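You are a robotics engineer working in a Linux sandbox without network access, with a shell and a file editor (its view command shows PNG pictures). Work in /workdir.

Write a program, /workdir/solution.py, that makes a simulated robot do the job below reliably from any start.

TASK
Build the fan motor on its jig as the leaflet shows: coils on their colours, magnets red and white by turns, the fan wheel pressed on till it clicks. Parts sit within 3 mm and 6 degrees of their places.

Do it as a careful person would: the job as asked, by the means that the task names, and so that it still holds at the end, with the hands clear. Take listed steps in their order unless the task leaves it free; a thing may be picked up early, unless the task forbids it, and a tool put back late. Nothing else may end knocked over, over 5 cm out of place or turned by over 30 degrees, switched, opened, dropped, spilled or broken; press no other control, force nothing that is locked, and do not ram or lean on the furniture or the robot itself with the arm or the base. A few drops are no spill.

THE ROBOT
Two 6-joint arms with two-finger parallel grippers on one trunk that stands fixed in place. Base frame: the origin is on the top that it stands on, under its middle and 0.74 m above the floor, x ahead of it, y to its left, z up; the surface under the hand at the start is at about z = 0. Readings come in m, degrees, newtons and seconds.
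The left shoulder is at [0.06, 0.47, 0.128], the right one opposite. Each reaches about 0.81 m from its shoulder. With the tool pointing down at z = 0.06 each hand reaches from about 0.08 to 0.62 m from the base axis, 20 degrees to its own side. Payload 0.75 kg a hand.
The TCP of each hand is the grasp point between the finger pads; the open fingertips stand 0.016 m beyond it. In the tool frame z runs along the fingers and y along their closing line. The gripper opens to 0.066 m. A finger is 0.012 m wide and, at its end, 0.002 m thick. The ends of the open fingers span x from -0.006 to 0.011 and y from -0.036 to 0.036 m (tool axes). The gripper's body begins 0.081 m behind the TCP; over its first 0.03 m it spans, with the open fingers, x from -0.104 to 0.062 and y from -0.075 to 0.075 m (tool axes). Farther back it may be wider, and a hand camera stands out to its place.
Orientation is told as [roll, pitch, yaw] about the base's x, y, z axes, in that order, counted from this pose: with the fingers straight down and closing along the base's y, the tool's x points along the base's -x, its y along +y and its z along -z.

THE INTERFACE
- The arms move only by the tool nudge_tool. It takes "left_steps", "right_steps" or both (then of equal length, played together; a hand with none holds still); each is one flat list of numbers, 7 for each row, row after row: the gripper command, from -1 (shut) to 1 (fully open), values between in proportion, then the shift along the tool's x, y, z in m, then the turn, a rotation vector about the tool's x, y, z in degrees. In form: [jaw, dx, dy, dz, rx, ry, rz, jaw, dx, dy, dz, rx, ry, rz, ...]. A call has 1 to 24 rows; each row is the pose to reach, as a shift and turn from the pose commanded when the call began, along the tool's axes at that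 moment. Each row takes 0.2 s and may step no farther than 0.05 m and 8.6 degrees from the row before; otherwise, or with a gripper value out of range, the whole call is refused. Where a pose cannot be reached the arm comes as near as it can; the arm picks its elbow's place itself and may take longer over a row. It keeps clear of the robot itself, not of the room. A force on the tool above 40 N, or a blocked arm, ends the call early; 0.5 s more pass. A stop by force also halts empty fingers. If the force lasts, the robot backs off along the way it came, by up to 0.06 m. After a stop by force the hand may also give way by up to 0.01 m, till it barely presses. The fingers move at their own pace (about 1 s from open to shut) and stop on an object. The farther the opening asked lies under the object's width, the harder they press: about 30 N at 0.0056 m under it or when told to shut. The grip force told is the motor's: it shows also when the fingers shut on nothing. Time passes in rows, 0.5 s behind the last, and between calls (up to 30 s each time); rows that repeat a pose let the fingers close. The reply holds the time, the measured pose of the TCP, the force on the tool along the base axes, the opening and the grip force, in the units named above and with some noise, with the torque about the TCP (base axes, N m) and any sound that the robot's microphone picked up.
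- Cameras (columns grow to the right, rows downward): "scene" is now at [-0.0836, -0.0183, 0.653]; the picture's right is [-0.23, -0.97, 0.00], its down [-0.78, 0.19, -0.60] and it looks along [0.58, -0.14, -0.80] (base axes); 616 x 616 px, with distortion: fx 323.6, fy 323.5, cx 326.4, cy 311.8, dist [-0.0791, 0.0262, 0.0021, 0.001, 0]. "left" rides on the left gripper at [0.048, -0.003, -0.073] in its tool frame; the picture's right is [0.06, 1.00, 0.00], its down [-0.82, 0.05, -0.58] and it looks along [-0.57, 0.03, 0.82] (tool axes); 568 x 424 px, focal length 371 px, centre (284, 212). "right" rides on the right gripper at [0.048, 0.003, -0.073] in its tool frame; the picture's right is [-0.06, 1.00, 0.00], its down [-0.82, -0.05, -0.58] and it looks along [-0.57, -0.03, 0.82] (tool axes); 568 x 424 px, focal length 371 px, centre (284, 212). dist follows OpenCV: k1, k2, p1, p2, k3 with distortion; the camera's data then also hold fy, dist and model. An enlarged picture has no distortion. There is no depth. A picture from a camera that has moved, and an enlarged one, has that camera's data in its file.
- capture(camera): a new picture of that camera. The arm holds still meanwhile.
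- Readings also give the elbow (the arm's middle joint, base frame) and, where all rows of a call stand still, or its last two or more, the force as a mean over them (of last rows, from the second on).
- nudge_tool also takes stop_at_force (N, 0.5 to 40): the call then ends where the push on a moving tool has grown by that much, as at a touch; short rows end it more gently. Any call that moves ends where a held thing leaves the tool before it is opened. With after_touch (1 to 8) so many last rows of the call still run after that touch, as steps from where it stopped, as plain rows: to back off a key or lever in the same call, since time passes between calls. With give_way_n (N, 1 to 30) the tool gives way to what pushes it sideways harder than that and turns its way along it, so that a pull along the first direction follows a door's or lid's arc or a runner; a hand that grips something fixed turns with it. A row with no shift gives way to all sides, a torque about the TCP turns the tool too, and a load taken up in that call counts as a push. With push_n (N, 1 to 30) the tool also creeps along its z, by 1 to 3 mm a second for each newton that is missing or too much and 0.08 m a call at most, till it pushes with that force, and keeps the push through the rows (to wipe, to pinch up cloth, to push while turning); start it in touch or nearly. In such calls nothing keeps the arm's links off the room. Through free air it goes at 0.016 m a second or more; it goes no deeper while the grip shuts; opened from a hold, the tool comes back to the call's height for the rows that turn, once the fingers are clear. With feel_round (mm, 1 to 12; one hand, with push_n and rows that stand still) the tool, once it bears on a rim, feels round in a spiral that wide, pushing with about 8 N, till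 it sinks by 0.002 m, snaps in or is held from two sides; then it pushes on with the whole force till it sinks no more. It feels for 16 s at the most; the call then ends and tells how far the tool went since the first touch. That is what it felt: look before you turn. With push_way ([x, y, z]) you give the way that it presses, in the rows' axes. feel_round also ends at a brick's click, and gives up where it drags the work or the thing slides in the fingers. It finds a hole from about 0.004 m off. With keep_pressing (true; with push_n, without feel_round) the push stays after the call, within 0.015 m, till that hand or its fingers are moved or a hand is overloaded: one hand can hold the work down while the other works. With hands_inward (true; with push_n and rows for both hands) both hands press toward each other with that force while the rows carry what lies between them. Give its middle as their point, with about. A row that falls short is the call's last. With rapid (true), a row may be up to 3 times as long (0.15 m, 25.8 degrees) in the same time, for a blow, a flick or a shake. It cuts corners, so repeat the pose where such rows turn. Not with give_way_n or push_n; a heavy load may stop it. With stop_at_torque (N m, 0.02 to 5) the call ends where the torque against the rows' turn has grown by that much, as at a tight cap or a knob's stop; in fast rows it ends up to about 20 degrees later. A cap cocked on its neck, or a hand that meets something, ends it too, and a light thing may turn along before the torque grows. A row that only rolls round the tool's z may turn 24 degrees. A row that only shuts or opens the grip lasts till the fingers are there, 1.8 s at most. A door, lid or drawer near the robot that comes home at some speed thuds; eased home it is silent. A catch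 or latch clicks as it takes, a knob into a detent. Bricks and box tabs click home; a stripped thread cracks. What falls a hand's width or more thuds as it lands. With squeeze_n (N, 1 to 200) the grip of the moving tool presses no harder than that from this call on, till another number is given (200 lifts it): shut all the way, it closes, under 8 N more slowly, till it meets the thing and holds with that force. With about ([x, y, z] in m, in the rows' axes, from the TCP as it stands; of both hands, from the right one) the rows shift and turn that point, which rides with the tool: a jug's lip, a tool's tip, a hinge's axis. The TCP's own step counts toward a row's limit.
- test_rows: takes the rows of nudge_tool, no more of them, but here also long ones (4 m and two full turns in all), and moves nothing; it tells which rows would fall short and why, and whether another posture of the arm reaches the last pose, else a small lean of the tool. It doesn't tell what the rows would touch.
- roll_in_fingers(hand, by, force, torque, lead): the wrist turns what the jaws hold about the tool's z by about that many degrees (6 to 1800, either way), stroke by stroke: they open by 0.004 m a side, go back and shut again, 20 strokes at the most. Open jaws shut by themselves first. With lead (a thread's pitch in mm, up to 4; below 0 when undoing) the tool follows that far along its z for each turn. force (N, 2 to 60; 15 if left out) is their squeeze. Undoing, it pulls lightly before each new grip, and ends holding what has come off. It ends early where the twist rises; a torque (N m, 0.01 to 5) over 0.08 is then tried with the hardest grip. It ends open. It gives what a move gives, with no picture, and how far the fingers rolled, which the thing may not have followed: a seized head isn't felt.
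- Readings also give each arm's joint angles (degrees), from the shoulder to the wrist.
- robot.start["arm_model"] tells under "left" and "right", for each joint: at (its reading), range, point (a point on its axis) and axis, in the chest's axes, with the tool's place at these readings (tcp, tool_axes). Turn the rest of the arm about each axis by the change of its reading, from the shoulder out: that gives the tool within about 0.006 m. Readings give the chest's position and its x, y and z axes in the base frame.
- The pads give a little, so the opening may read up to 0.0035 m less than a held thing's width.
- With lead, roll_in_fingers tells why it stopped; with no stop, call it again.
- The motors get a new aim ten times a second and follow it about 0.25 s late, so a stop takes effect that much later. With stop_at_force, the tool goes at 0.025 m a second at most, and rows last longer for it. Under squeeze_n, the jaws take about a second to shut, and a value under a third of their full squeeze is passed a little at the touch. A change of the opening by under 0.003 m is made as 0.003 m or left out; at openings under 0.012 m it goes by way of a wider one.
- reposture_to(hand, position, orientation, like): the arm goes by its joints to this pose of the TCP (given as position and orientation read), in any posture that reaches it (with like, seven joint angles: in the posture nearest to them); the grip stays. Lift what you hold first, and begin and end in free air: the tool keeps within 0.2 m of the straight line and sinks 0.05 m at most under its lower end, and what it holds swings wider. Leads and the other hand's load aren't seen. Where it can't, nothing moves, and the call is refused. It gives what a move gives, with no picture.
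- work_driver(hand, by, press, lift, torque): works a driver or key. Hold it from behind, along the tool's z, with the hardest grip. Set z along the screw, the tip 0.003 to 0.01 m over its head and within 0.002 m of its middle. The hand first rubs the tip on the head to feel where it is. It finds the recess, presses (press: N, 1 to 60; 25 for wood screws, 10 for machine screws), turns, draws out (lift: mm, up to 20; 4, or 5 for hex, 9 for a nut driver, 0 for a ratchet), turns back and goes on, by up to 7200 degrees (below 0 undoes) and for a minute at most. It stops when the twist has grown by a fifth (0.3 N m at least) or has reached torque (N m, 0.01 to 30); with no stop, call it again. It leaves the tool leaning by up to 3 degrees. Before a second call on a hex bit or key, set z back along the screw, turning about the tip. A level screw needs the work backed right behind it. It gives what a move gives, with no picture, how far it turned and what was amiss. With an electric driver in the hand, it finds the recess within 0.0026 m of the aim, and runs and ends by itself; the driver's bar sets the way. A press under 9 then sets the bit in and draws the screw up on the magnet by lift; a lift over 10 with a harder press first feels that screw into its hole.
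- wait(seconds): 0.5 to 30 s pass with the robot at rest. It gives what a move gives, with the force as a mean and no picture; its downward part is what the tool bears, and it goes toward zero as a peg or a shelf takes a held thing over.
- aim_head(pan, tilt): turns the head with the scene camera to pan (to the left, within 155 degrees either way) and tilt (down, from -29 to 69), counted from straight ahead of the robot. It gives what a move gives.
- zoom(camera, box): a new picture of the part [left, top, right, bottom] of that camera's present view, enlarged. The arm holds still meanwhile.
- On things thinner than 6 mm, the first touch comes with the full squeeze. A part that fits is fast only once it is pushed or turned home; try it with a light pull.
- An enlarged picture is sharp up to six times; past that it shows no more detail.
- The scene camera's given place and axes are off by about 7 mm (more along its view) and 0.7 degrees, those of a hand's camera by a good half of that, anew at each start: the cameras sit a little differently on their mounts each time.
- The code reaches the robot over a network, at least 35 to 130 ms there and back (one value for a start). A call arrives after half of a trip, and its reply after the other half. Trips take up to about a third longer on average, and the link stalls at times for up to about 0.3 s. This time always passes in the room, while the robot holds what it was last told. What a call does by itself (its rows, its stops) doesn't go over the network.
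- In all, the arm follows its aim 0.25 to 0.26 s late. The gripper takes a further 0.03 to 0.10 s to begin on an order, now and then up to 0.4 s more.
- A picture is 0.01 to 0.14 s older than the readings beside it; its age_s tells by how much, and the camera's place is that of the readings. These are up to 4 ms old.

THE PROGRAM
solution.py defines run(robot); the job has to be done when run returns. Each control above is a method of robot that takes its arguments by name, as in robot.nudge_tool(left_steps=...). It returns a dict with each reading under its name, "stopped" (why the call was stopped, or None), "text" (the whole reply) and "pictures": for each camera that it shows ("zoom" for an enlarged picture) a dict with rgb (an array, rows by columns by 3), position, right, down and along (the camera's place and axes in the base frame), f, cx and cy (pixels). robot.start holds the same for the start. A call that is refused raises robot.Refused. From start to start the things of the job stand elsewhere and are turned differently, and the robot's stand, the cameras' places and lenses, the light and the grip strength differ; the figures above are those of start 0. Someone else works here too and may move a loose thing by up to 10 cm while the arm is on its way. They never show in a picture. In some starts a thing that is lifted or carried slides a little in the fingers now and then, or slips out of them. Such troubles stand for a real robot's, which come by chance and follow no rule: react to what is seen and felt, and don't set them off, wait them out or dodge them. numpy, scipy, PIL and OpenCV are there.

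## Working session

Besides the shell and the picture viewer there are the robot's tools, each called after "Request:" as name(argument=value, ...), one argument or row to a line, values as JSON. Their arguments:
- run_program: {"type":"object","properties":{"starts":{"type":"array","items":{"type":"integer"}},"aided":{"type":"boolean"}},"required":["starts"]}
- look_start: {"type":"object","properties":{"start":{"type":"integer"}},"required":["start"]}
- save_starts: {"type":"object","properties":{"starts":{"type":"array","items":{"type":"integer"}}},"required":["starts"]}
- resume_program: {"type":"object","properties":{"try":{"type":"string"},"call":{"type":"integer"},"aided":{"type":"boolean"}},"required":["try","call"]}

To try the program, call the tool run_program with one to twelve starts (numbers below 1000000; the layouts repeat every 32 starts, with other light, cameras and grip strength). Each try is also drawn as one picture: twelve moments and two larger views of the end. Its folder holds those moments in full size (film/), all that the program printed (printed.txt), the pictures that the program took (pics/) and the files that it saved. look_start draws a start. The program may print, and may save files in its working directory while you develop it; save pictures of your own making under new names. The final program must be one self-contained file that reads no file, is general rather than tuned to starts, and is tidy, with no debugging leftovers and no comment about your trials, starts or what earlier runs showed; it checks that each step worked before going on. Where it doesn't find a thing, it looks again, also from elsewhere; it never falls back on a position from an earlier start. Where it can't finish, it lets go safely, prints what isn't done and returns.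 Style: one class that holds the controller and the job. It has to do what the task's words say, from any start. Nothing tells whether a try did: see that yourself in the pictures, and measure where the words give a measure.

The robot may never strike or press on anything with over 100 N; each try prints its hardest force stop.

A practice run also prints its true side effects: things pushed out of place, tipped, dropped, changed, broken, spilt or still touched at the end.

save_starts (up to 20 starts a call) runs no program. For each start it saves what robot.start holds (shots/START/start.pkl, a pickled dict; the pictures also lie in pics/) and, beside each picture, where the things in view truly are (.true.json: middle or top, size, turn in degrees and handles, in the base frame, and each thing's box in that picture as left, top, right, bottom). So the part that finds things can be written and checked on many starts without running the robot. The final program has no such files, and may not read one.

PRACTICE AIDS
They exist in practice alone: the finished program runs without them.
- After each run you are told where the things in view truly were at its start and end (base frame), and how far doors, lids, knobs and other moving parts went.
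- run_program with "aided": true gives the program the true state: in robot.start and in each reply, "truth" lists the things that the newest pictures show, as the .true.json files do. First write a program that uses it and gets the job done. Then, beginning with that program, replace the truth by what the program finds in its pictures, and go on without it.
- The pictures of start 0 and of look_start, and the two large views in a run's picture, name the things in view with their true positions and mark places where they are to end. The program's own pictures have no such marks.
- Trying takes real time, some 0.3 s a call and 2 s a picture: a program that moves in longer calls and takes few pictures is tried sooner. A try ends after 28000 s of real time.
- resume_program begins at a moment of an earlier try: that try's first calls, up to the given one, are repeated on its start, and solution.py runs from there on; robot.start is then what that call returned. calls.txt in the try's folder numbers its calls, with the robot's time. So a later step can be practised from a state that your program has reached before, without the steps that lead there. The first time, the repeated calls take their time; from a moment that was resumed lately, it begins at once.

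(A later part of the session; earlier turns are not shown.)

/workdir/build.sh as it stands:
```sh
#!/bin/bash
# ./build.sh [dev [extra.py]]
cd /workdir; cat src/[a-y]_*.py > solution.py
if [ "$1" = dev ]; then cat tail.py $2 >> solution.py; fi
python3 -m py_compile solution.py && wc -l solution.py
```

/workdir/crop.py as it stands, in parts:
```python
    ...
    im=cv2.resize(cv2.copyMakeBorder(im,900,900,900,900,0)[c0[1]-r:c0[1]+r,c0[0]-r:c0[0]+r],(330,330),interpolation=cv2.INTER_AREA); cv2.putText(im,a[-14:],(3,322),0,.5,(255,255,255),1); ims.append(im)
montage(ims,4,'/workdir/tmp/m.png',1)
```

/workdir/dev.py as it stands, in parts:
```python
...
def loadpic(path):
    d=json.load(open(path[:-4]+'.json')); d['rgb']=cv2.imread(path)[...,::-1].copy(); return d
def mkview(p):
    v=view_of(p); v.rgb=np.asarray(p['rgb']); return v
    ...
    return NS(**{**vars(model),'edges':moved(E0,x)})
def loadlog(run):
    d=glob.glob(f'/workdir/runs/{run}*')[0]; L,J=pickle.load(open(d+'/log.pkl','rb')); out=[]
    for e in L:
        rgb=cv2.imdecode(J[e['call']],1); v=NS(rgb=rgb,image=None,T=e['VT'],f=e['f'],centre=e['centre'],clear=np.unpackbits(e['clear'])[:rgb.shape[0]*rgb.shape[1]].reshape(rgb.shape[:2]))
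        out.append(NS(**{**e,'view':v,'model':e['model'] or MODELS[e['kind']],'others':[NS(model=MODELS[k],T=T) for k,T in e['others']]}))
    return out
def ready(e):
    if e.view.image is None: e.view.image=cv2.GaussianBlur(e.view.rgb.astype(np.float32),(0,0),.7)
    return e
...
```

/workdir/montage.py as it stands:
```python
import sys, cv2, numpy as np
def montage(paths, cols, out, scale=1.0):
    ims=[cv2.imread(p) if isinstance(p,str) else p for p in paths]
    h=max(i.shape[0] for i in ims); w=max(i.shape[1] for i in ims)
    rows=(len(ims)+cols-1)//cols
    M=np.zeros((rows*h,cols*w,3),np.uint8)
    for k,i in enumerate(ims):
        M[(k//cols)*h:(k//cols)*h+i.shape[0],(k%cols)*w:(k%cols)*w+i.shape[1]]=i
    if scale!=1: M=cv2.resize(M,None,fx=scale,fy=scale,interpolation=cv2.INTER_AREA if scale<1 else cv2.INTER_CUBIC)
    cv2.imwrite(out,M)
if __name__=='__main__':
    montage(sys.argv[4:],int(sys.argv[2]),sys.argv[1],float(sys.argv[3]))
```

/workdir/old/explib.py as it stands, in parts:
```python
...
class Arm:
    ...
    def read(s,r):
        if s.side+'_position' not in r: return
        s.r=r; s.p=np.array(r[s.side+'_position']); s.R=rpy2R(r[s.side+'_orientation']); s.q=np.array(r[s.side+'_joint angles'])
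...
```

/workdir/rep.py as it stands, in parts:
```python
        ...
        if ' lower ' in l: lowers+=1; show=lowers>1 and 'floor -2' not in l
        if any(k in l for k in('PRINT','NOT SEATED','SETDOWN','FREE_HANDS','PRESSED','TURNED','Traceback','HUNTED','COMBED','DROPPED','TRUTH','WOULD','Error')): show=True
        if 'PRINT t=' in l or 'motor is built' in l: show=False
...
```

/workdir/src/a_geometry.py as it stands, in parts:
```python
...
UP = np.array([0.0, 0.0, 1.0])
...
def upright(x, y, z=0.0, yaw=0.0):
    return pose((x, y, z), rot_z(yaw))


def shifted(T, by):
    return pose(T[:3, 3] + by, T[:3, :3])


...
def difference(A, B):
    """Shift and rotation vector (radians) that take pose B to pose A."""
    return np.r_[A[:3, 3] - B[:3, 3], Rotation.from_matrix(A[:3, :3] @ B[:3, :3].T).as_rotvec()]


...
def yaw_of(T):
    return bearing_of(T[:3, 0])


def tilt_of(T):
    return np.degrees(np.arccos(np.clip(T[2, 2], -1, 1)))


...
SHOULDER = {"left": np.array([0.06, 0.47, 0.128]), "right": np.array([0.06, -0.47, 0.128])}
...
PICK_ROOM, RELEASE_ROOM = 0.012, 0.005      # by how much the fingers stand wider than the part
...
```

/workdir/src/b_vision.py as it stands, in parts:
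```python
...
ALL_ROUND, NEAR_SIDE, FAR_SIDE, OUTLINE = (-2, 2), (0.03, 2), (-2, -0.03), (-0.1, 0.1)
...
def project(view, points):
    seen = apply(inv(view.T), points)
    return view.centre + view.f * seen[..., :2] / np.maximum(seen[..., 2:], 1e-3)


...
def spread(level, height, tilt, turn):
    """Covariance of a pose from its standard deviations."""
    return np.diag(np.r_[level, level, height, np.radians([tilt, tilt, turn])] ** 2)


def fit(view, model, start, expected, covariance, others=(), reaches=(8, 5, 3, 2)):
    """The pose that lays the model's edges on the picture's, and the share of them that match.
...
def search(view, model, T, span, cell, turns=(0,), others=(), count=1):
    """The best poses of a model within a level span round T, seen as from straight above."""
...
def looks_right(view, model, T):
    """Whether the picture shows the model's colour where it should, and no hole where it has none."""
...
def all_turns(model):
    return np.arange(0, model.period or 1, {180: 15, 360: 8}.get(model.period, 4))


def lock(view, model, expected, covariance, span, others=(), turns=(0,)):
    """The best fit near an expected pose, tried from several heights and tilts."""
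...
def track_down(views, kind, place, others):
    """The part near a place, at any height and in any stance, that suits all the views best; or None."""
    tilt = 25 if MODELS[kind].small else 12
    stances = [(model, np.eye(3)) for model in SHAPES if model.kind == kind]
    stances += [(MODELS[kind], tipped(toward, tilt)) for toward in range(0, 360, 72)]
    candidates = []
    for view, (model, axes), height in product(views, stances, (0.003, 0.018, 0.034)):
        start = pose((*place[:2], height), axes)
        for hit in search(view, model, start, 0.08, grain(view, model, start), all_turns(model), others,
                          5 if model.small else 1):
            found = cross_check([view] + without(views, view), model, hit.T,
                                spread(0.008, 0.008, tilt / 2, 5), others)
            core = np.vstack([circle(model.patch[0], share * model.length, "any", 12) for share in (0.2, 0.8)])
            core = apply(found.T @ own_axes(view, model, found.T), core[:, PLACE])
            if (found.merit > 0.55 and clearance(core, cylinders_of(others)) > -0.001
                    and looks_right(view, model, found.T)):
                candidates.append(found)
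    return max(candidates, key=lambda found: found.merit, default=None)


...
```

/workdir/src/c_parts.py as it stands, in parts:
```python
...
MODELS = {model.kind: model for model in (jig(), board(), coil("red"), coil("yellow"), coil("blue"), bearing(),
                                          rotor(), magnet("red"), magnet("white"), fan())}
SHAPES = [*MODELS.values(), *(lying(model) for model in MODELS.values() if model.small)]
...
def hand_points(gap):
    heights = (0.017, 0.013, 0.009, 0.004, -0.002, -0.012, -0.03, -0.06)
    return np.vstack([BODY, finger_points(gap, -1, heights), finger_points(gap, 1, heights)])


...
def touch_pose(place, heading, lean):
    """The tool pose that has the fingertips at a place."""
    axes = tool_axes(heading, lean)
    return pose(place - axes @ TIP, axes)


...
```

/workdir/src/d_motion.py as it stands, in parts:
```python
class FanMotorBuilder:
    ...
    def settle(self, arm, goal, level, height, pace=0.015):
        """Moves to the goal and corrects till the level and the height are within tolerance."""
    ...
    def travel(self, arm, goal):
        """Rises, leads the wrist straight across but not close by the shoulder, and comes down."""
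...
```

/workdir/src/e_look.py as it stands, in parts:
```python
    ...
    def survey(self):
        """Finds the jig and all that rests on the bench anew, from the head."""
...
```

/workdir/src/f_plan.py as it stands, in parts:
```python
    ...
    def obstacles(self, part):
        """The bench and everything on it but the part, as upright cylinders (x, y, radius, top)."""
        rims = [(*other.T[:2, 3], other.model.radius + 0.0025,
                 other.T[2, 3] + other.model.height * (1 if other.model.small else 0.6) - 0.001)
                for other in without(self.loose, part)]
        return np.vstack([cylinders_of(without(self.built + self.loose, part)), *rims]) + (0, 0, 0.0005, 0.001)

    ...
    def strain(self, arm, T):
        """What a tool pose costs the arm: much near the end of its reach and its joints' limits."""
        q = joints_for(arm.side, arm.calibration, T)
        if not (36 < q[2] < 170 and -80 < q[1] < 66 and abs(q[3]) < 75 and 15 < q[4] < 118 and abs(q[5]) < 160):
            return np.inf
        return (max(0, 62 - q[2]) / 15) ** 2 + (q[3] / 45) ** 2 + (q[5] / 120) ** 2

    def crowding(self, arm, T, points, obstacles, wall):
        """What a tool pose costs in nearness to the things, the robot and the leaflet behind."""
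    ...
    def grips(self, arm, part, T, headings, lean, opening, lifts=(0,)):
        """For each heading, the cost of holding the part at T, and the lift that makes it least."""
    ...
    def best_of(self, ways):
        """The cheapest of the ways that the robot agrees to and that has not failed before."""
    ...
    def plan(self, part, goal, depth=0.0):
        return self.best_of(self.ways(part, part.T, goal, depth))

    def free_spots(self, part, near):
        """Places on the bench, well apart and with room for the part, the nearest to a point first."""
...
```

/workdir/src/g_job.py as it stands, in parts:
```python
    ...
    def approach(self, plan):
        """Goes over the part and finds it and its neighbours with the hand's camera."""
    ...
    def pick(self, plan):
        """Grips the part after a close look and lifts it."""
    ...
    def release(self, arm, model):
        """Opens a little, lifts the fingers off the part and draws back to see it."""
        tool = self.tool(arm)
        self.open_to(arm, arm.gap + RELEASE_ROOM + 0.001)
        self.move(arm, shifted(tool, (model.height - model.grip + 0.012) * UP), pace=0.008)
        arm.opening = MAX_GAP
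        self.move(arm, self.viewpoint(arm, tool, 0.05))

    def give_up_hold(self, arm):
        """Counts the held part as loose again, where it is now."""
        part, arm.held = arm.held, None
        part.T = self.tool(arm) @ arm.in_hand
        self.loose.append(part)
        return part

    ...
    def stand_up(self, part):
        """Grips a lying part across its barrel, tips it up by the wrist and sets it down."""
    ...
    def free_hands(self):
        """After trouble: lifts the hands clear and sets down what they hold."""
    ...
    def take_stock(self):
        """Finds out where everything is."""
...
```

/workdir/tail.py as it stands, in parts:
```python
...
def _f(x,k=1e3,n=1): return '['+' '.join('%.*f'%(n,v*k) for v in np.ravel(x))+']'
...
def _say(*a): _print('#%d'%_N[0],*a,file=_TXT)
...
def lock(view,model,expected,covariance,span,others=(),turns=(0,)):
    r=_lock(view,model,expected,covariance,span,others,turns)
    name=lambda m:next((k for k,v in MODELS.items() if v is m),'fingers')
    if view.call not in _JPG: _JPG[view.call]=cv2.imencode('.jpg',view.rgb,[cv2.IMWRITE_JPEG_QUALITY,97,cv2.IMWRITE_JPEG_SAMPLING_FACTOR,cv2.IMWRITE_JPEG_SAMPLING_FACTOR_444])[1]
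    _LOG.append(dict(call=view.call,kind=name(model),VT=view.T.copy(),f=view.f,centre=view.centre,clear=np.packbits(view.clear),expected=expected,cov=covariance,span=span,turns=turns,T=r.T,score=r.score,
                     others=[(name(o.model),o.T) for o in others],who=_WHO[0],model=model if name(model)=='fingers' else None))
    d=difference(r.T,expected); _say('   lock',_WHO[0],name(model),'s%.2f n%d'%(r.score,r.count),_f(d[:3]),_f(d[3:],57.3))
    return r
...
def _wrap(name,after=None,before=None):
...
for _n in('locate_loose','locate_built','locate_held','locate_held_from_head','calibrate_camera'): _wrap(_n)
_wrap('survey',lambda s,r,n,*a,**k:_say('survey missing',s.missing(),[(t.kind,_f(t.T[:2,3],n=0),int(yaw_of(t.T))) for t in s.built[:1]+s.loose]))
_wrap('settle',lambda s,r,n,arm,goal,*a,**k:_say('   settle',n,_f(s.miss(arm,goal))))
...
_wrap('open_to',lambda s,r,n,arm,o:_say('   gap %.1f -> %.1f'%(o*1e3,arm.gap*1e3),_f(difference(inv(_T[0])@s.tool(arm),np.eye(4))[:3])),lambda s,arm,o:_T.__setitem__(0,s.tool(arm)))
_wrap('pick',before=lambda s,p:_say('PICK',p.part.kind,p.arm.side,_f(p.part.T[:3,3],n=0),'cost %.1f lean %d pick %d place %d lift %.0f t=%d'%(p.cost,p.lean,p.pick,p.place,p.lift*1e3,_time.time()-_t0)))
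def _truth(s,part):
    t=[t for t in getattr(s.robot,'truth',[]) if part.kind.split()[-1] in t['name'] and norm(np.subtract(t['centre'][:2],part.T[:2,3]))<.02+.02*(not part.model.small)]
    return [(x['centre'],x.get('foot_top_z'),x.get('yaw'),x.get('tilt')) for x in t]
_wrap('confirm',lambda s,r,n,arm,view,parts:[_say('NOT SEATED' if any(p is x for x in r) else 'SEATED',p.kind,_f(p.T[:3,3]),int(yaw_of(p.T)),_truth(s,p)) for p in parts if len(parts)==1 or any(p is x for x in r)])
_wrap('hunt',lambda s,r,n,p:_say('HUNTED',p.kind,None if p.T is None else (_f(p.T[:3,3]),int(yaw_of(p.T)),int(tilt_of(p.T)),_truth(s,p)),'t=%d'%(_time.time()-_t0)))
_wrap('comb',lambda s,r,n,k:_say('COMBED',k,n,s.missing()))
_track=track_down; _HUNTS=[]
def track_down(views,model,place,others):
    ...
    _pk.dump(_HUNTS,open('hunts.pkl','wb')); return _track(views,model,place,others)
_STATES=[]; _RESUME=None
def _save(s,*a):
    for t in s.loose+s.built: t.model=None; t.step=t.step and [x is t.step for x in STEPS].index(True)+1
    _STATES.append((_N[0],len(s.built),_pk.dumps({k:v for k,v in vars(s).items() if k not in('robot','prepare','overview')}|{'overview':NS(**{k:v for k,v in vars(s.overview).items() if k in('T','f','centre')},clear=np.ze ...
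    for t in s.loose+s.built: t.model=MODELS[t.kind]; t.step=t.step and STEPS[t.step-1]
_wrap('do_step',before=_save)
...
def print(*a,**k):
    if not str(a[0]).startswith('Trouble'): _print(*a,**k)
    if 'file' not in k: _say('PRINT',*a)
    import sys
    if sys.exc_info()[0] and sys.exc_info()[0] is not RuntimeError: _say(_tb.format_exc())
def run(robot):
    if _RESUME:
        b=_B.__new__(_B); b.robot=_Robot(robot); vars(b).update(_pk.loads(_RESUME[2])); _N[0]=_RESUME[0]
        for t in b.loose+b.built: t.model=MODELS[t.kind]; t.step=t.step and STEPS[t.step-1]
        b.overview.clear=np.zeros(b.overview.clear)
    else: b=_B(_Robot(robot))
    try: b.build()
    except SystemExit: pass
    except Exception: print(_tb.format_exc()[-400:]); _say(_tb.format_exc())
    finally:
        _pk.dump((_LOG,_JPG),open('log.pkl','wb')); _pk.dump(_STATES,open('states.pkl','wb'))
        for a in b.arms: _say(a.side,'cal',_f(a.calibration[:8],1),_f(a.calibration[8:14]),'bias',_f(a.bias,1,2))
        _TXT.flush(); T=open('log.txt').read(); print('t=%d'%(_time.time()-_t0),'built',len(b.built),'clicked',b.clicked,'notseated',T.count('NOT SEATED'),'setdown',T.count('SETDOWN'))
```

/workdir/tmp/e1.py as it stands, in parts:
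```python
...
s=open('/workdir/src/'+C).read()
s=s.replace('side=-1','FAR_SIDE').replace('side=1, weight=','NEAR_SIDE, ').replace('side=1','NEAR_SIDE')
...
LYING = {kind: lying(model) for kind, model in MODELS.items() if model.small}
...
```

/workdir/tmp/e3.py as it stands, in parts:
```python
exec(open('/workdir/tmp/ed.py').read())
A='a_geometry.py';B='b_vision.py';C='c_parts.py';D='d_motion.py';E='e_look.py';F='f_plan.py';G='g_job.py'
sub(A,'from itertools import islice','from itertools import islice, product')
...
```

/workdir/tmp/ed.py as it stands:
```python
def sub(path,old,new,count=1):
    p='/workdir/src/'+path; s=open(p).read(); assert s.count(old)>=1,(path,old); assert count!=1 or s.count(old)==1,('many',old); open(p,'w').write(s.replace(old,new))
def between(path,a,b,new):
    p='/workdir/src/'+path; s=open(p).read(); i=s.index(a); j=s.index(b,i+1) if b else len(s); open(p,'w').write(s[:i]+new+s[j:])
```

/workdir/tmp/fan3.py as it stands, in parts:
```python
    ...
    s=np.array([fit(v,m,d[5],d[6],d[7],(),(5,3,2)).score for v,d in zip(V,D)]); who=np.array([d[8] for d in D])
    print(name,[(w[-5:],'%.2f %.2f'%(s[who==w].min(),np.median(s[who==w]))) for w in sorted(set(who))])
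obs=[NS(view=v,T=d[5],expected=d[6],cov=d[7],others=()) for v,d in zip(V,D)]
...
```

```bash
cd /workdir && cat > tmp/e4.py <<'EOF'
exec(open('/workdir/tmp/ed.py').read())
sub('b_vision.py','spread(0.008, 0.008, tilt / 2, 5), others)','spread(0.008, 0.008, 3 if model.lying else tilt / 2, 5), others)')
T='../tail.py'
sub(T,"name=lambda m:next((k for k,v in MODELS.items() if v is m),'fingers')","name=lambda m:getattr(m,'kind','fingers')+' lying'*m.lying")
between(T,"_wrap('hunt'","_wrap('comb'","""_wrap('hunt',lambda s,r,n,p:_say('HUNTED',p.kind,_f(p.T[:3,3],n=0),'->',[(_f(x.T[:3,3]),'lying'*x.model.lying,int(yaw_of(x.T)),int(tilt_of(x.T)),round(float(x.merit),2),_truth(s,x)) for x in s.loose[-1:] if _FOUND[0] is x],'built' if any(p is x for x in s.built) else '','t=%d'%(_time.time()-_t0)))
_wrap('stand_up',lambda s,r,n,p:_say('STOOD UP',n,p.kind,_f(p.T[:3,3]),_truth(s,p)),lambda s,p:_say('STAND UP',p.kind,_f(p.T[:3,3]),int(yaw_of(p.T))))
""")
between(T,"_track=track_down","_STATES=[]","""_track=track_down; _HUNTS=[]; _FOUND=[None]
def track_down(views,kind,place,others):
    _HUNTS.append(([dict(rgb=v.rgb,T=v.T,f=v.f,centre=v.centre,clear=v.clear,call=v.call) for v in views],kind,place,[(o.kind,o.T) for o in others]))
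    _pk.dump(_HUNTS,open('hunts.pkl','wb')); _FOUND[0]=_track(views,kind,place,others); return _FOUND[0]
""")
sub(T,"for t in s.loose+s.built: t.model=None;","for t in s.loose+s.built: t.model=[x is t.model for x in SHAPES].index(True);")
sub(T,"for t in s.loose+s.built: t.model=MODELS[t.kind];","for t in s.loose+s.built: t.model=SHAPES[t.model];")
sub(T,"for t in b.loose+b.built: t.model=MODELS[t.kind];","for t in b.loose+b.built: t.model=SHAPES[t.model];")
sub(T,"[(t.kind,_f(t.T[:2,3],n=0)","[(t.kind+' LYING'*t.model.lying,_f(t.T[:2,3],n=0)")
sub('../dev.py',"e['model'] or MODELS[e['kind']],'others':[NS(model=MODELS[k],T=T)","e['model'] or SH[e['kind']],'others':[NS(model=SH[k],T=T)")
sub('../dev.py',"def loadlog(run):","SH={m.kind+' lying'*m.lying:m for m in SHAPES}\ndef loadlog(run):")
sub('../rep.py',"'WOULD','Error')","'WOULD','Error','STOOD','STAND','LAID')")
EOF
python3 tmp/e4.py; cat > x_lay.py <<'EOF'
# dev only: lays small parts on their sides, to practise standing them up
_rng=np.random.default_rng(int(_time.time()*1e3)%2**32)
def _lay(s,part):
    ways=[NS(cost=c+_rng.random(),arm=a,part=part,lean=-28,pick=h,place=h,lift=0) for a in s.arms for h,c in zip(range(-180,180,20),s.grips(a,part,part.T,range(-180,180,20),-28,PICK_ROOM)[0])]
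    p=s.best_of(ways)
    if p.cost>8: return False
    s.approach(p); s.pick(p); arm=p.arm; opts=[]
    for spot in s.free_spots(part,(_rng.uniform(.12,.42),_rng.uniform(0,.35)*np.sign(SHOULDER[arm.side][1]))):
        for h in range(-180,180,15):
            tool=touch_pose(np.r_[spot,.011],h,45); opts.append((s.strain(arm,tool)+s.crowding(arm,tool,hand_points(.03),s.obstacles(part),.45)+3*_rng.random()+.2*len(opts)/24,tool))
    tool=min(opts,key=lambda o:o[0])[1]
    s.travel(arm,shifted(tool,.02*UP)); s.settle(arm,tool,.002,.002); s.give_up_hold(arm); s.release(arm,part.model); part.lost=True
    _say('LAID',part.kind,_f(part.T[:3,3]),_truth(s,part)); return True
def _build(s):
    s.take_stock(); kinds=['red coil','white magnet','bearing','blue coil','red magnet','yellow coil']
    for kind in kinds:
        try:
            parts=[p for p in s.loose if p.kind==kind]
            if not parts or not _lay(s,parts[int(_rng.integers(len(parts)))]): continue
            if _rng.random()<.5: s.take_stock()
            else: s.fallen=True; s.loose=[p for p in s.loose if not p.lost]; s.survey()
            for p in [p for p in s.loose if p.model.lying]:
                s.stand_up(p); s.approach(s.plan(p,p.T)); _say('STOOD OK',_truth(s,p))
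        except Exception as e:
            print('Trouble:',e); s.free_hands(); s.take_stock()
_B.build=_build
EOF
sed -i "s/'cost %.1f lean %d pick %d place %d lift %.0f t=%d'%(p.cost,p.lean,p.pick,p.place,p.lift\*1e3/'cost %.1f lean %d pick %d place %d lift %.0f t=%d'%(p.cost,p.lean,p.pick,getattr(p,'place',0),getattr(p,'lift',0)*1e3/" tail.py; ./build.sh dev x_lay.py
cat > tmp/reg.py <<'EOF'
exec(open('/workdir/dev.py').read())
import collections
R=collections.defaultdict(list)
for run in sys.argv[1:]:
    for e in loadlog(run)[::2]:
        if e.kind=='fingers':
            m=e.model; E=m.edges; m.edges=np.c_[E[:,:13],np.tile(ALL_ROUND,(len(E),1))]; m.lying=False
        r=lock(ready(e).view,e.model,e.expected,e.cov,e.span,e.others,e.turns); R[e.kind].append((r.score-e.score,norm(difference(r.T,e.T)[:3])*1e3))
for k,v in R.items(): v=np.array(v); print(k,len(v),'dscore',np.percentile(v[:,0],[0,50,100]),'dpos',np.percentile(v[:,1],[50,90,100]))
EOF
python3 tmp/reg.py 028_start96 028_start100
```

```text
1636 solution.py
fingers 4 dscore [-0.00  0.00  0.00] dpos [ 0.00  0.01  0.01]
jig 18 dscore [-0.00  0.00  0.00] dpos [ 0.01  0.03  0.03]
stator board 39 dscore [-0.02 -0.00  0.01] dpos [ 0.01  0.02  0.04]
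red coil 30 dscore [-0.04 -0.00  0.02] dpos [ 0.04  0.22  0.50]
yellow coil 25 dscore [-0.02 -0.00  0.02] dpos [ 0.03  0.07  0.11]
blue coil 26 dscore [-0.02 -0.00  0.04] dpos [ 0.03  0.11  0.33]
bearing 8 dscore [-0.02  0.00  0.01] dpos [ 0.04  0.71  2.13]
rotor disc 36 dscore [-0.01  0.00  0.02] dpos [ 0.00  0.01  0.02]
red magnet 27 dscore [-0.01 -0.00  0.01] dpos [ 0.02  0.03  0.04]
white magnet 24 dscore [-0.02  0.00  0.02] dpos [ 0.01  0.05  0.07]
fan wheel 15 dscore [-0.02  0.00  0.02] dpos [ 0.01  1.13  8.63]
```

Request:
run_program(
  starts=[128,129,130,131],
  aided=true,
)

```text
start 128: the program ran to its end; ended at 639 s after 394 calls; force stops 0; side effects: none; picture: runs/029_start128/film.png
truly, at the start (base frame, m): stator board middle [0.17, -0.012, 0.017], turned 92.0 degrees; red coil middle [0.341, 0.045, 0.008], turned -57.0 degrees; yellow coil middle [0.444, 0.068, 0.008], turned -79.0 degrees; blue coil middle [0.307, 0.183, 0.008], turned 11.0 degrees; red coil middle [0.291, 0.229, 0.008], turned -114.0 degrees; yellow coil middle [0.352, 0.147, 0.008], turned 53.0 degrees; blue coil middle [0.245, 0.194, 0.008], turned -102.0 degrees; red coil middle [0.486, 0.287, 0.008], turned 32.0 degrees; yellow coil middle [0.233, 0.296, 0.008], turned -66.0 degrees; blue coil middle [0.318, 0.335, 0.008], turned -37.0 degrees; double row bearing middle [0.349, 0.29, 0.006], turned 116.0 degrees; rotor disc middle [0.136, -0.235, 0.014], turned 36.0 degrees; red magnet middle [0.166, -0.342, 0.007], turned 170.0 degrees; white magnet middle [0.169, -0.536, 0.007], turned -168.0 degrees; red magnet middle [0.21, -0.417, 0.007], turned -76.0 degrees; white magnet middle [0.277, -0.397, 0.007], turned -77.0 degrees
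truly, at the end (base frame, m): stator board middle [0.17, -0.012, 0.017], turned 92.0 degrees; red coil middle [0.341, 0.045, 0.008], turned -57.0 degrees; yellow coil middle [0.444, 0.068, 0.008], turned -79.0 degrees; blue coil middle [0.307, 0.183, 0.008], turned 11.0 degrees; red coil middle [0.199, 0.178, 0.008], turned 23.0 degrees; yellow coil middle [0.213, 0.249, 0.008], turned 3.0 degrees; blue coil middle [0.245, 0.194, 0.008], turned -102.0 degrees; red coil middle [0.486, 0.287, 0.008], turned 32.0 degrees; yellow coil middle [0.233, 0.296, 0.008], turned -66.0 degrees; blue coil middle [0.296, 0.247, 0.008], turned -79.0 degrees; double row bearing middle [0.297, 0.042, 0.006], turned 128.0 degrees; rotor disc middle [0.136, -0.235, 0.014], turned 36.0 degrees; red magnet middle [0.166, -0.342, 0.007], turned 170.0 degrees; white magnet middle [0.232, 0.094, 0.007], turned 172.0 degrees; red magnet middle [0.125, -0.119, 0.007], turned 2.0 degrees; white magnet middle [0.277, -0.397, 0.007], turned -77.0 degrees
t=842 built 1 clicked False notseated 0 setdown 6

start 129: the program ran to its end; ended at 724 s after 408 calls; force stops 0; side effects: none; picture: runs/029_start129/film.png
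truly, at the start (base frame, m): stator board middle [0.251, 0.119, 0.017], turned -124.0 degrees; red coil middle [0.28, 0.365, 0.008], turned -90.0 degrees; yellow coil middle [0.366, 0.131, 0.008], turned 120.0 degrees; blue coil middle [0.479, 0.149, 0.008], turned 85.0 degrees; red coil middle [0.288, 0.301, 0.008], turned 171.0 degrees; yellow coil middle [0.343, 0.347, 0.008], turned -96.0 degrees; blue coil middle [0.224, 0.258, 0.008], turned 132.0 degrees; red coil middle [0.356, 0.406, 0.008], turned 53.0 degrees; yellow coil middle [0.232, 0.388, 0.008], turned -8.0 degrees; blue coil middle [0.155, 0.295, 0.008], turned -16.0 degrees; double row bearing middle [0.25, -0.186, 0.006], turned 146.0 degrees; rotor disc middle [0.127, -0.16, 0.014], turned 162.0 degrees; red magnet middle [0.264, -0.402, 0.007], turned -133.0 degrees; white magnet middle [0.052, -0.345, 0.007], turned -84.0 degrees; red magnet middle [0.426, -0.361, 0.007], turned -98.0 degrees; white magnet middle [0.233, -0.46, 0.007], turned -41.0 degrees
truly, at the end (base frame, m): stator board middle [0.159, 0.137, 0.017], turned -127.0 degrees; red coil middle [0.28, 0.365, 0.008], turned -90.0 degrees; yellow coil middle [0.366, 0.131, 0.008], turned 120.0 degrees; blue coil middle [0.479, 0.149, 0.008], turned 85.0 degrees; red coil middle [0.288, 0.301, 0.008], turned 171.0 degrees; yellow coil middle [0.098, 0.246, 0.008], turned 135.0 degrees; blue coil middle [0.224, 0.258, 0.008], turned 132.0 degrees; red coil middle [0.391, 0.273, 0.008], turned 49.0 degrees; yellow coil middle [0.232, 0.388, 0.008], turned -8.0 degrees; blue coil middle [0.299, 0.126, 0.008], turned -18.0 degrees; double row bearing middle [0.203, 0.008, 0.006], turned 35.0 degrees; rotor disc middle [0.127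, -0.16, 0.014], turned 162.0 degrees; red magnet middle [0.264, -0.402, 0.007], turned -133.0 degrees; white magnet middle [0.175, -0.054, 0.007], turned -81.0 degrees; red magnet middle [0.426, -0.361, 0.007], turned -98.0 degrees; white magnet middle [0.233, -0.46, 0.007], turned -41.0 degrees
t=973 built 1 clicked False notseated 0 setdown 6

start 130: the program ran to its end; ended at 662 s after 412 calls; force stops 0; side effects: none; picture: runs/029_start130/film.png
truly, at the start (base frame, m): stator board middle [0.152, 0.198, 0.017], turned 5.0 degrees; red coil middle [0.331, 0.252, 0.008], turned 109.0 degrees; yellow coil middle [0.257, 0.178, 0.008], turned 31.0 degrees; blue coil middle [0.411, 0.207, 0.008], turned 81.0 degrees; red coil middle [0.29, 0.222, 0.008], turned 164.0 degrees; yellow coil middle [0.414, 0.346, 0.008], turned 5.0 degrees; blue coil middle [0.293, 0.378, 0.008], turned -130.0 degrees; red coil middle [0.386, 0.421, 0.008], turned -85.0 degrees; yellow coil middle [0.236, 0.369, 0.008], turned -150.0 degrees; blue coil middle [0.27, 0.424, 0.008], turned -71.0 degrees; double row bearing middle [0.023, 0.282, 0.006], turned -26.0 degrees; rotor disc middle [0.166, 0.011, 0.014], turned -136.0 degrees; red magnet middle [0.156, -0.265, 0.007], turned 84.0 degrees; white magnet middle [0.22, -0.302, 0.007], turned 3.0 degrees; red magnet middle [0.247, -0.215, 0.007], turned -110.0 degrees; white magnet middle [0.22, -0.357, 0.007], turned 68.0 degrees
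truly, at the end (base frame, m): stator board middle [0.152, 0.198, 0.017], turned 5.0 degrees; red coil middle [0.331, 0.252, 0.008], turned 109.0 degrees; yellow coil middle [0.112, 0.083, 0.01], turned -135.0 degrees; blue coil middle [0.411, 0.207, 0.008], turned 81.0 degrees; red coil middle [0.29, 0.222, 0.008], turned 164.0 degrees; yellow coil middle [0.414, 0.346, 0.008], turned 5.0 degrees; blue coil middle [0.293, 0.378, 0.008], turned -130.0 degrees; red coil middle [0.329, 0.144, 0.008], turned 106.0 degrees; yellow coil middle [0.236, 0.369, 0.008], turned -150.0 degrees; blue coil middle [0.215, 0.086, 0.008], turned 130.0 degrees; double row bearing middle [0.371, 0.191, 0.006], turned 63.0 degrees; rotor disc middle [0.166, 0.011, 0.014], turned -136.0 degrees; red magnet middle [0.156, -0.265, 0.007], turned 84.0 degrees; white magnet middle [0.22, -0.302, 0.007], turned 3.0 degrees; red magnet middle [0.247, -0.215, 0.007], turned -110.0 degrees; white magnet middle [0.303, -0.154, 0.007], turned -30.0 degrees
t=911 built 1 clicked False notseated 0 setdown 5

start 131: the program ran to its end; ended at 663 s after 453 calls; force stops 0; side effects: none; picture: runs/029_start131/film.png
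truly, at the start (base frame, m): stator board middle [0.387, 0.113, 0.017], turned 1.0 degrees; red coil middle [0.063, 0.065, 0.008], turned -155.0 degrees; yellow coil middle [0.198, 0.168, 0.008], turned -102.0 degrees; blue coil middle [0.259, 0.172, 0.008], turned 103.0 degrees; red coil middle [0.173, 0.239, 0.008], turned -67.0 degrees; yellow coil middle [0.384, 0.328, 0.008], turned -96.0 degrees; blue coil middle [0.111, 0.166, 0.008], turned -25.0 degrees; red coil middle [0.444, 0.282, 0.008], turned 9.0 degrees; yellow coil middle [0.256, 0.246, 0.008], turned 176.0 degrees; blue coil middle [0.346, 0.258, 0.008], turned -122.0 degrees; double row bearing middle [0.151, -0.054, 0.006], turned 70.0 degrees; rotor disc middle [0.121, -0.211, 0.014], turned -38.0 degrees; red magnet middle [0.095, -0.351, 0.007], turned 118.0 degrees; white magnet middle [0.217, -0.392, 0.007], turned -28.0 degrees; red magnet middle [0.165, -0.331, 0.007], turned 41.0 degrees; white magnet middle [0.255, -0.463, 0.007], turned 59.0 degrees
truly, at the end (base frame, m): stator board middle [0.387, 0.113, 0.017], turned 1.0 degrees; red coil middle [0.256, 0.085, 0.008], turned 96.0 degrees; yellow coil middle [0.198, 0.168, 0.008], turned -102.0 degrees; blue coil middle [0.131, -0.063, 0.008], turned -122.0 degrees; red coil middle [0.173, 0.239, 0.008], turned -67.0 degrees; yellow coil middle [0.303, 0.19, 0.008], turned -46.0 degrees; blue coil middle [0.111, 0.166, 0.008], turned -25.0 degrees; red coil middle [0.444, 0.282, 0.008], turned 9.0 degrees; yellow coil middle [0.256, 0.246, 0.008], turned 176.0 degrees; blue coil middle [0.346, 0.258, 0.008], turned -122.0 degrees; double row bearing middle [0.204, -0.284, 0.011], turned 91.0 degrees; rotor disc middle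 [0.121, -0.211, 0.014], turned -38.0 degrees; red magnet middle [0.095, -0.351, 0.007], turned 118.0 degrees; white magnet middle [0.395, -0.161, 0.007], turned 100.0 degrees; red magnet middle [0.165, -0.331, 0.007], turned 41.0 degrees; white magnet middle [0.255, -0.463, 0.007], turned 59.0 degrees
t=983 built 1 clicked False notseated 0 setdown 5
```

```bash
cd /workdir && for d in runs/029_*; do echo == $d; grep -h "LAID\|HUNTED\|STAND\|STOOD OK\|PRINT\|survey\|TEXT nudge\|lying s" $d/log.txt | sed -E "s/survey missing (\[[^]]*\]).*(\('[a-z ]* LYING', '[^']*', -?[0-9]*\)).*/survey \1 \2/; s/survey missing (\[[^]]*\]).*/survey \1/" | grep -v "locate_held\|lock locate_loose.*s0\.[89]\|lock locate_loose.*s1" | cut -c1-170; done
```

```text
== runs/029_start128
#12 survey []
#52 LAID red coil [175.0 158.3 9.5] []
#58 HUNTED red coil [175 158 10] -> [('[183.7 161.0 -0.5]', 'lying', 28, 1, 0.81, [])]  t=95
#70 survey [] ('red coil LYING', '[184 161]', 28)
#70 STAND UP red coil [183.7 161.0 -0.5] 28
#75    lock locate_loose red coil lying s0.75 n87 [0.3 0.5 -1.1] [1.3 0.2 -0.4]
#94 STOOD OK []
#119 LAID white magnet [224.4 99.1 9.0] [([0.213, 0.098, 0.01], [-0.003, 0.023], -30.0, 90)]
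#131 survey [] ('white magnet LYING', '[220 85]', 58)
#131 STAND UP white magnet [220.0 85.0 0.0] 58
#134    lock locate_loose white magnet lying s0.74 n71 [-2.4 3.9 -0.4] [2.3 -1.2 0.4]
#136    lock locate_loose white magnet lying s0.72 n83 [-0.1 0.2 -0.2] [0.6 0.8 -0.4]
#156 STOOD OK [([0.232, 0.094, 0.007], [0.0, 0.014], 172.0, 0)]
#174 LAID bearing [275.1 40.2 8.5] [([0.283, 0.054, 0.011], [-0.003, 0.024], 90.0, 90)]
#175   TEXT nudge_tool None ['left hand out of reach, approached as far as the arm can: row 5 (row 5: joint 5 at its end (1 is at the shoulder); short by 0.014 m and 0.0 
#187 survey [] ('bearing LYING', '[288 39]', 178)
#187 STAND UP bearing [288.0 39.0 0.0] 178
#190    lock locate_loose bearing lying s0.74 n104 [2.0 3.8 -0.9] [-0.5 -0.9 1.2]
#192    lock locate_loose bearing lying s0.65 n92 [-2.3 -0.2 0.3] [0.4 0.8 -1.4]
#213 STOOD OK [([0.297, 0.042, 0.006], [0.0, 0.012], 128.0, 180)]
#231 LAID blue coil [271.9 239.2 9.7] []
#243 survey [] ('blue coil LYING', '[294 244]', 12)
#243 STAND UP blue coil [294.0 244.0 0.0] 12
#249    lock locate_loose blue coil lying s0.75 n87 [-0.2 -1.9 -1.4] [1.0 -0.4 0.4]
#268 STOOD OK [([0.296, 0.247, 0.008], [0.0, 0.016], -79.0, 0)]
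#289 LAID red magnet [132.4 -152.8 9.1] [([0.141, -0.138, 0.01], [0.0, 0.02], 106.0, 90)]
#295 HUNTED red magnet [132 -153 9] -> [('[145.2 -150.0 0.7]', 'lying', 15, 1, 0.83, [([0.141, -0.138, 0.01], [0.0, 0.02], 106.0, 90)])]  t=614
#307 survey [] ('red magnet LYING', '[145 -150]', 15)
#307 STAND UP red magnet [145.2 -150.0 0.7] 15
#313    lock locate_loose red magnet lying s0.65 n70 [-0.4 -0.2 0.2] [0.5 -1.5 -0.9]
#331 STOOD OK [([0.125, -0.119, 0.007], [0.0, 0.014], 2.0, 0)]
#352 LAID yellow coil [209.7 227.2 10.0] [([0.204, 0.238, 0.01], [-0.003, 0.023], 165.0, 90)]
#358 HUNTED yellow coil [210 227 10] -> [('[201.4 221.8 -0.3]', 'lying', 74, 1, 0.75, [([0.204, 0.238, 0.01], [-0.003, 0.023], 165.0, 90)])]  t=752
#370 survey [] ('yellow coil LYING', '[201 222]', 74)
#370 STAND UP yellow coil [201.4 221.8 -0.3] 74
#394 STOOD OK [([0.213, 0.249, 0.008], [0.0, 0.016], 3.0, 0)]
#394 PRINT t=842 built 1 clicked False notseated 0 setdown 6
== runs/029_start129
#12 survey []
#52 LAID red coil [388.8 277.0 10.1] [([0.385, 0.263, 0.01], [-0.003, 0.023], 2.0, 90)]
#64 survey [] ('red coil LYING', '[388 262]', 90)
#64 STAND UP red coil [388.0 262.0 0.0] 90
#69    lock locate_loose red coil lying s0.77 n90 [0.1 -0.1 -0.2] [-0.3 0.5 1.3]
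#85 STOOD OK [([0.391, 0.273, 0.008], [0.0, 0.016], 49.0, 0)]
#103 LAID white magnet [184.2 -79.9 8.3] [([0.193, -0.079, 0.01], [-0.002, 0.022], 92.0, 90)]
#115 survey [] ('white magnet LYING', '[198 -78]', 0)
#115 STAND UP white magnet [198.0 -78.0 0.0] 0
#119    lock locate_loose white magnet lying s0.48 n57 [-7.2 0.1 2.0] [-0.3 -4.1 0.5]
#119 PRINT Trouble: the white magnet is not where it was seen
#126 HUNTED white magnet [198 -78 0] -> [('[195.7 -81.3 8.9]', 'lying', 1, 2, 0.67, [([0.193, -0.079, 0.01], [-0.002, 0.022], 92.0, 90)])]  t=291
#138 survey [] ('white magnet LYING', '[196 -81]', 1)
#154 LAID bearing [422.9 95.6 10.4] [([0.413, 0.085, 0.01], [-0.004, 0.025], 151.0, 90)]
#166 survey [] ('white magnet LYING', '[196 -81]', 1)
#166 STAND UP bearing [415.0 85.0 0.0] 61
#169    lock locate_loose bearing lying s0.77 n117 [2.7 3.0 -0.9] [-0.2 -0.4 2.1]
#171    lock locate_loose bearing lying s0.66 n96 [-0.5 0.2 -0.6] [-1.8 1.2 0.3]
#188 STOOD OK [([0.203, 0.008, 0.006], [0.0, 0.012], 35.0, 0)]
#188 STAND UP white magnet [195.7 -81.3 8.9] 1
#191    lock locate_loose white magnet lying s0.46 n54 [0.8 3.7 -3.6] [0.1 -4.2 -1.3]
#191 PRINT Trouble: the white magnet is not where it was seen
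#198 HUNTED white magnet [196 -81 9] -> [('[195.4 -77.9 1.5]', 'lying', 3, 2, 0.69, [([0.193, -0.079, 0.01], [-0.002, 0.022], 92.0, 90)])]  t=487
#210 survey [] ('white magnet LYING', '[195 -78]', 3)
#229 LAID blue coil [283.1 150.3 10.1] [([0.291, 0.144, 0.01], [-0.004, 0.024], -90.0, 90)]
#241 survey [] ('white magnet LYING', '[195 -78]', 3)
#241 STAND UP blue coil [294.0 144.0 0.0] 0
#265 STOOD OK [([0.299, 0.126, 0.008], [0.0, 0.016], -18.0, 0)]
#265 STAND UP white magnet [195.4 -77.9 1.5] 3
#271    lock locate_loose white magnet lying s0.51 n60 [-4.0 0.4 0.9] [0.4 -5.2 1.1]
#273    lock locate_loose white magnet lying s0.74 n71 [4.5 -0.5 -3.8] [0.3 1.1 -1.0]
#290 STOOD OK [([0.175, -0.054, 0.007], [0.0, 0.014], -81.0, 0)]
#307 LAID red magnet [284.8 -240.0 10.1] []
#313 HUNTED red magnet [285 -240 10] -> [('[296.9 -237.4 0.6]', 'lying', 1, 2, 0.89, [])]  t=751
#325 survey [] ('red magnet LYING', '[297 -237]', 1)
#325 STAND UP red magnet [296.9 -237.4 0.6] 1
#329    lock locate_loose red magnet lying s0.79 n78 [-1.8 1.5 -0.6] [-0.2 -1.2 -2.1]
#331    lock locate_loose red magnet lying s0.65 n70 [0.6 -0.9 0.1] [0.4 -2.9 -0.2]
#347 STOOD OK []
#367 LAID yellow coil [93.6 273.2 8.1] [([0.101, 0.264, 0.01], [-0.004, 0.024], 77.0, 90)]
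#373 HUNTED yellow coil [94 273 8] -> [('[107.7 270.3 -5.3]', 'lying', 166, 0, 0.87, [([0.101, 0.264, 0.01], [-0.004, 0.024], 77.0, 90)])]  t=878
#385 survey [] ('yellow coil LYING', '[108 270]', 166)
#385 STAND UP yellow coil [107.7 270.3 -5.3] 166
#408 STOOD OK [([0.098, 0.246, 0.008], [0.0, 0.016], 135.0, 0)]
#408 PRINT t=973 built 1 clicked False notseated 0 setdown 6
== runs/029_start130
#12 survey []
#55 LAID red coil [313.4 160.0 10.1] [([0.327, 0.158, 0.01], [-0.003, 0.023], 90.0, 90)]
#67 survey [] ('red coil LYING', '[332 162]', 0)
#67 STAND UP red coil [332.0 162.0 0.0] 0
#91 STOOD OK [([0.329, 0.144, 0.008], [0.0, 0.016], 106.0, 0)]
#112 LAID white magnet [291.2 -147.2 9.3] [([0.304, -0.155, 0.01], [-0.002, 0.023], -119.0, 90)]
#124 survey [] ('white magnet LYING', '[309 -156]', 150)
#124 STAND UP white magnet [309.0 -156.0 0.0] 150
#127    lock locate_loose white magnet lying s0.65 n74 [-3.0 0.4 -1.4] [-1.0 -1.2 -2.0]
#129    lock locate_loose white magnet lying s0.70 n74 [-1.6 0.3 -0.0] [1.8 1.7 1.2]
#147 STOOD OK [([0.303, -0.154, 0.007], [0.0, 0.014], -30.0, 180)]
#166 LAID bearing [361.9 203.0 10.2] [([0.356, 0.194, 0.01], [0.0, 0.021], 152.0, 90)]
#178 survey [] ('bearing LYING', '[361 198]', 63)
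#178 STAND UP bearing [361.0 198.0 0.0] 63
#181    lock locate_loose bearing lying s0.68 n104 [-2.0 -1.9 -1.8] [0.6 -0.9 -2.0]
#183    lock locate_loose bearing lying s0.75 n110 [-0.3 -0.9 0.5] [-1.5 1.8 -0.0]
#200 STOOD OK [([0.371, 0.191, 0.006], [0.0, 0.012], 63.0, 0)]
#218 LAID blue coil [212.9 99.9 10.2] [([0.225, 0.1, 0.01], [-0.004, 0.024], 91.0, 90)]
#224 HUNTED blue coil [213 100 10] -> [('[226.3 102.8 0.2]', 'lying', 0, 0, 0.85, [([0.225, 0.1, 0.01], [-0.004, 0.024], 91.0, 90)])]  t=464
#236 survey [] ('blue coil LYING', '[226 103]', 0)
#236 STAND UP blue coil [226.3 102.8 0.2] 0
#242    lock locate_loose blue coil lying s0.78 n91 [-0.3 0.3 -0.3] [0.3 -0.3 0.2]
#259 STOOD OK [([0.215, 0.086, 0.008], [0.0, 0.016], 130.0, 0)]
#279 LAID red magnet [104.3 -281.6 9.6] []
#291 survey [] ('red magnet LYING', '[92 -278]', 150)
#291 STAND UP red magnet [92.0 -278.0 0.0] 150
#294    lock locate_loose red magnet lying s0.75 n70 [3.2 1.8 -2.0] [-1.1 -1.7 -1.0]
#296    lock locate_loose red magnet lying s0.67 n72 [-3.0 2.0 3.1] [-0.3 -0.7 0.1]
#317 STOOD OK []
#338 LAID yellow coil [105.6 93.8 9.8] [([0.112, 0.083, 0.01], [0.0, 0.02], -135.0, 90)]
#370 survey [] ('yellow coil LYING', '[437 365]', 39)
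#370 STAND UP yellow coil [437.0 365.0 0.0] 39
#373    lock locate_loose yellow coil lying s0.43 n53 [-25.3 -23.0 2.1] [1.2 -1.9 -3.9]
#373 PRINT Trouble: the yellow coil is not where it was seen
#380 HUNTED yellow coil [437 365 0] -> []  t=825
#412 survey [] ('yellow coil LYING', '[437 365]', 40)
#412 PRINT t=911 built 1 clicked False notseated 0 setdown 5
== runs/029_start131
#12 survey []
#53 LAID red coil [254.2 120.2 9.4] [([0.265, 0.116, 0.01], [-0.003, 0.023], 91.0, 90)]
#65 survey [] ('red coil LYING', '[264 120]', 1)
#65 STAND UP red coil [264.0 120.0 0.0] 1
#71    lock locate_loose red coil lying s0.78 n81 [-0.3 0.3 -0.3] [-0.2 0.3 0.2]
#89 STOOD OK [([0.256, 0.085, 0.008], [0.0, 0.016], 96.0, 0)]
#109 LAID white magnet [447.3 3.2 9.2] [([0.433, -0.006, 0.01], [-0.002, 0.022], 119.0, 90)]
#121 survey [] ('white magnet LYING', '[436 -1]', 30)
#121 STAND UP white magnet [436.0 -1.0 0.0] 30
#124    lock locate_loose white magnet lying s0.75 n70 [-0.4 1.0 -0.6] [1.3 -1.9 -0.8]
#126    lock locate_loose white magnet lying s0.76 n76 [-0.4 -0.4 -0.6] [0.2 -0.4 0.2]
#143 STOOD OK [([0.395, -0.161, 0.007], [0.0, 0.014], 100.0, 0)]
#159 LAID bearing [193.2 -281.4 8.4] [([0.204, -0.284, 0.011], [-0.003, 0.024], 91.0, 90)]
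#165 HUNTED bearing [193 -281 8] -> [('[207.1 -280.0 -0.4]', 'lying', 3, 0, 0.83, [([0.204, -0.284, 0.011], [-0.003, 0.024], 91.0, 90)])]  t=328
#187 survey [] ('bearing LYING', '[551 7]', -2)
#187 STAND UP bearing [551.0 7.0 0.0] -2
#190    lock locate_loose bearing lying s0.45 n69 [30.2 -10.8 -1.4] [-1.0 1.0 -5.6]
#190 PRINT Trouble: the bearing is not where it was seen
#197 HUNTED bearing [551 7 0] -> []  t=434
#229 survey ['bearing']
#246 LAID blue coil [143.3 21.4 8.2] [([0.152, 0.018, 0.01], [-0.003, 0.023], -90.0, 90)]
#278 survey ['bearing'] ('blue coil LYING', '[154 20]', 0)
#278 STAND UP blue coil [154.0 20.0 0.0] 0
#284    lock locate_loose blue coil lying s0.77 n89 [-0.6 0.8 -0.5] [-0.7 -0.5 0.1]
#304 STOOD OK [([0.131, -0.063, 0.008], [0.0, 0.016], -122.0, 0)]
#322 LAID red magnet [142.2 -110.1 8.4] []
#354 survey ['bearing'] ('red magnet LYING', '[156 -112]', 0)
#354 STAND UP red magnet [156.0 -112.0 0.0] 0
#358    lock locate_loose red magnet lying s0.76 n71 [-1.2 3.3 -1.5] [0.1 -0.7 0.6]
#360    lock locate_loose red magnet lying s0.70 n67 [0.1 0.8 0.7] [0.2 2.7 -0.0]
#378 STOOD OK []
#396 LAID yellow coil [304.4 221.6 9.1] [([0.315, 0.212, 0.01], [-0.003, 0.023], -107.0, 90)]
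#428 survey ['bearing'] ('yellow coil LYING', '[314 218]', 164)
#428 STAND UP yellow coil [314.0 218.0 0.0] 164
#434    lock locate_loose yellow coil lying s0.77 n86 [0.1 0.0 -0.3] [-1.1 0.1 -0.7]
#453 STOOD OK [([0.303, 0.19, 0.008], [0.0, 0.016], -46.0, 0)]
#453 PRINT t=983 built 1 clicked False notseated 0 setdown 5
```

```bash
cd /workdir && cat crop.py | head -30; python3 crop.py 029_start129:119 029_start129:191 029_start129:271 029_start129:273 029_start128:192 029_start130:373 029_start131:190 029_start130:296 && cp tmp/m.png tmp/m1.png; cat > tmp/ly2.py <<'EOF'
exec(open('/workdir/dev.py').read())
ims=[]
for f in sorted(glob.glob('runs/029_start130/pics/*_zoom.png'))[-24:]:
    v=mkview(loadpic(f)); h,w=v.clear.shape
    for p in ((.112,.083),(.437,.365)):
        c=project(v,np.r_[p,.01]).astype(int); im=v.rgb[...,::-1]
        if 50<c[0]<w-50 and 50<c[1]<h-50:
            m=SH['yellow coil lying']; hit=search(v,m,upright(*p),.02,.001,all_turns(m))[0]; r=fit(v,m,hit.T,hit.T,spread(0.005, 0.004, 1, 5), reaches=(6, 4, 3, 2))
            print(f[-12:],p,hit.T[:2,3]*1e3,'%.2f %.2f'%(hit.score,r.score),looks_right(v,m,r.T))
            ims.append(cv2.resize(im[c[1]-50:c[1]+50,c[0]-50:c[0]+50],(200,200),interpolation=cv2.INTER_CUBIC)); cv2.putText(ims[-1],f[-12:-9],(3,15),0,.5,(255,255,255))
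montage(ims,6,'tmp/m.png',1)
EOF
python3 tmp/ly2.py
```

```text
exec(open('/workdir/dev.py').read())
# crop.py RUN:call[:kindword] ... : close-ups of logged fits (expected pose = blue dots)
ims=[]; cache={}
for a in sys.argv[1:]:
    run,c,*k=a.split(':'); L=cache.setdefault(run,None) or loadlog(run); cache[run]=L
    e=ready([e for e in L if e.call==int(c) and (k[0] in e.kind if k else e.model.small)][-1]); S=3
    im=draw(e.view,e.model,e.T,e.others,scale=S)
    for p in project(e.view,apply(e.expected,exposed(e.view,e.model,e.expected)[:,PLACE])): cv2.circle(im,tuple(int((x+.5)*S) for x in p),1,(255,128,0),-1)
    cv2.drawContours(im,[x*S for x in cv2.findContours(e.view.clear,cv2.RETR_LIST,cv2.CHAIN_APPROX_SIMPLE)[0]],-1,(0,200,255),1)
    c0=(project(e.view,apply(e.expected,(0,0,.008)))*S).astype(int)+900; r=int(S*e.view.f*(e.model.radius+.011)/norm(e.view.T[:3,3]-e.T[:3,3]))
    im=cv2.resize(cv2.copyMakeBorder(im,900,900,900,900,0)[c0[1]-r:c0[1]+r,c0[0]-r:c0[0]+r],(330,330),interpolation=cv2.INTER_AREA); cv2.putText(im,a[-14:],(3,322),0,.5,(255,255,255),1); ims.append(im)
montage(ims,4,'/workdir/tmp/m.png',1)
430_zoom.png (0.112, 0.083) [ 113.00   86.00] 0.65 0.44 False
435_zoom.png (0.437, 0.365) [ 418.00  353.00] 0.72 0.75 False
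440_zoom.png (0.112, 0.083) [ 112.00   85.00] 0.64 0.54 False
445_zoom.png (0.437, 0.365) [ 417.00  354.00] 0.66 0.39 True
450_zoom.png (0.112, 0.083) [ 114.00   86.00] 0.65 0.39 False
455_zoom.png (0.437, 0.365) [ 421.00  355.00] 0.70 0.72 False
```

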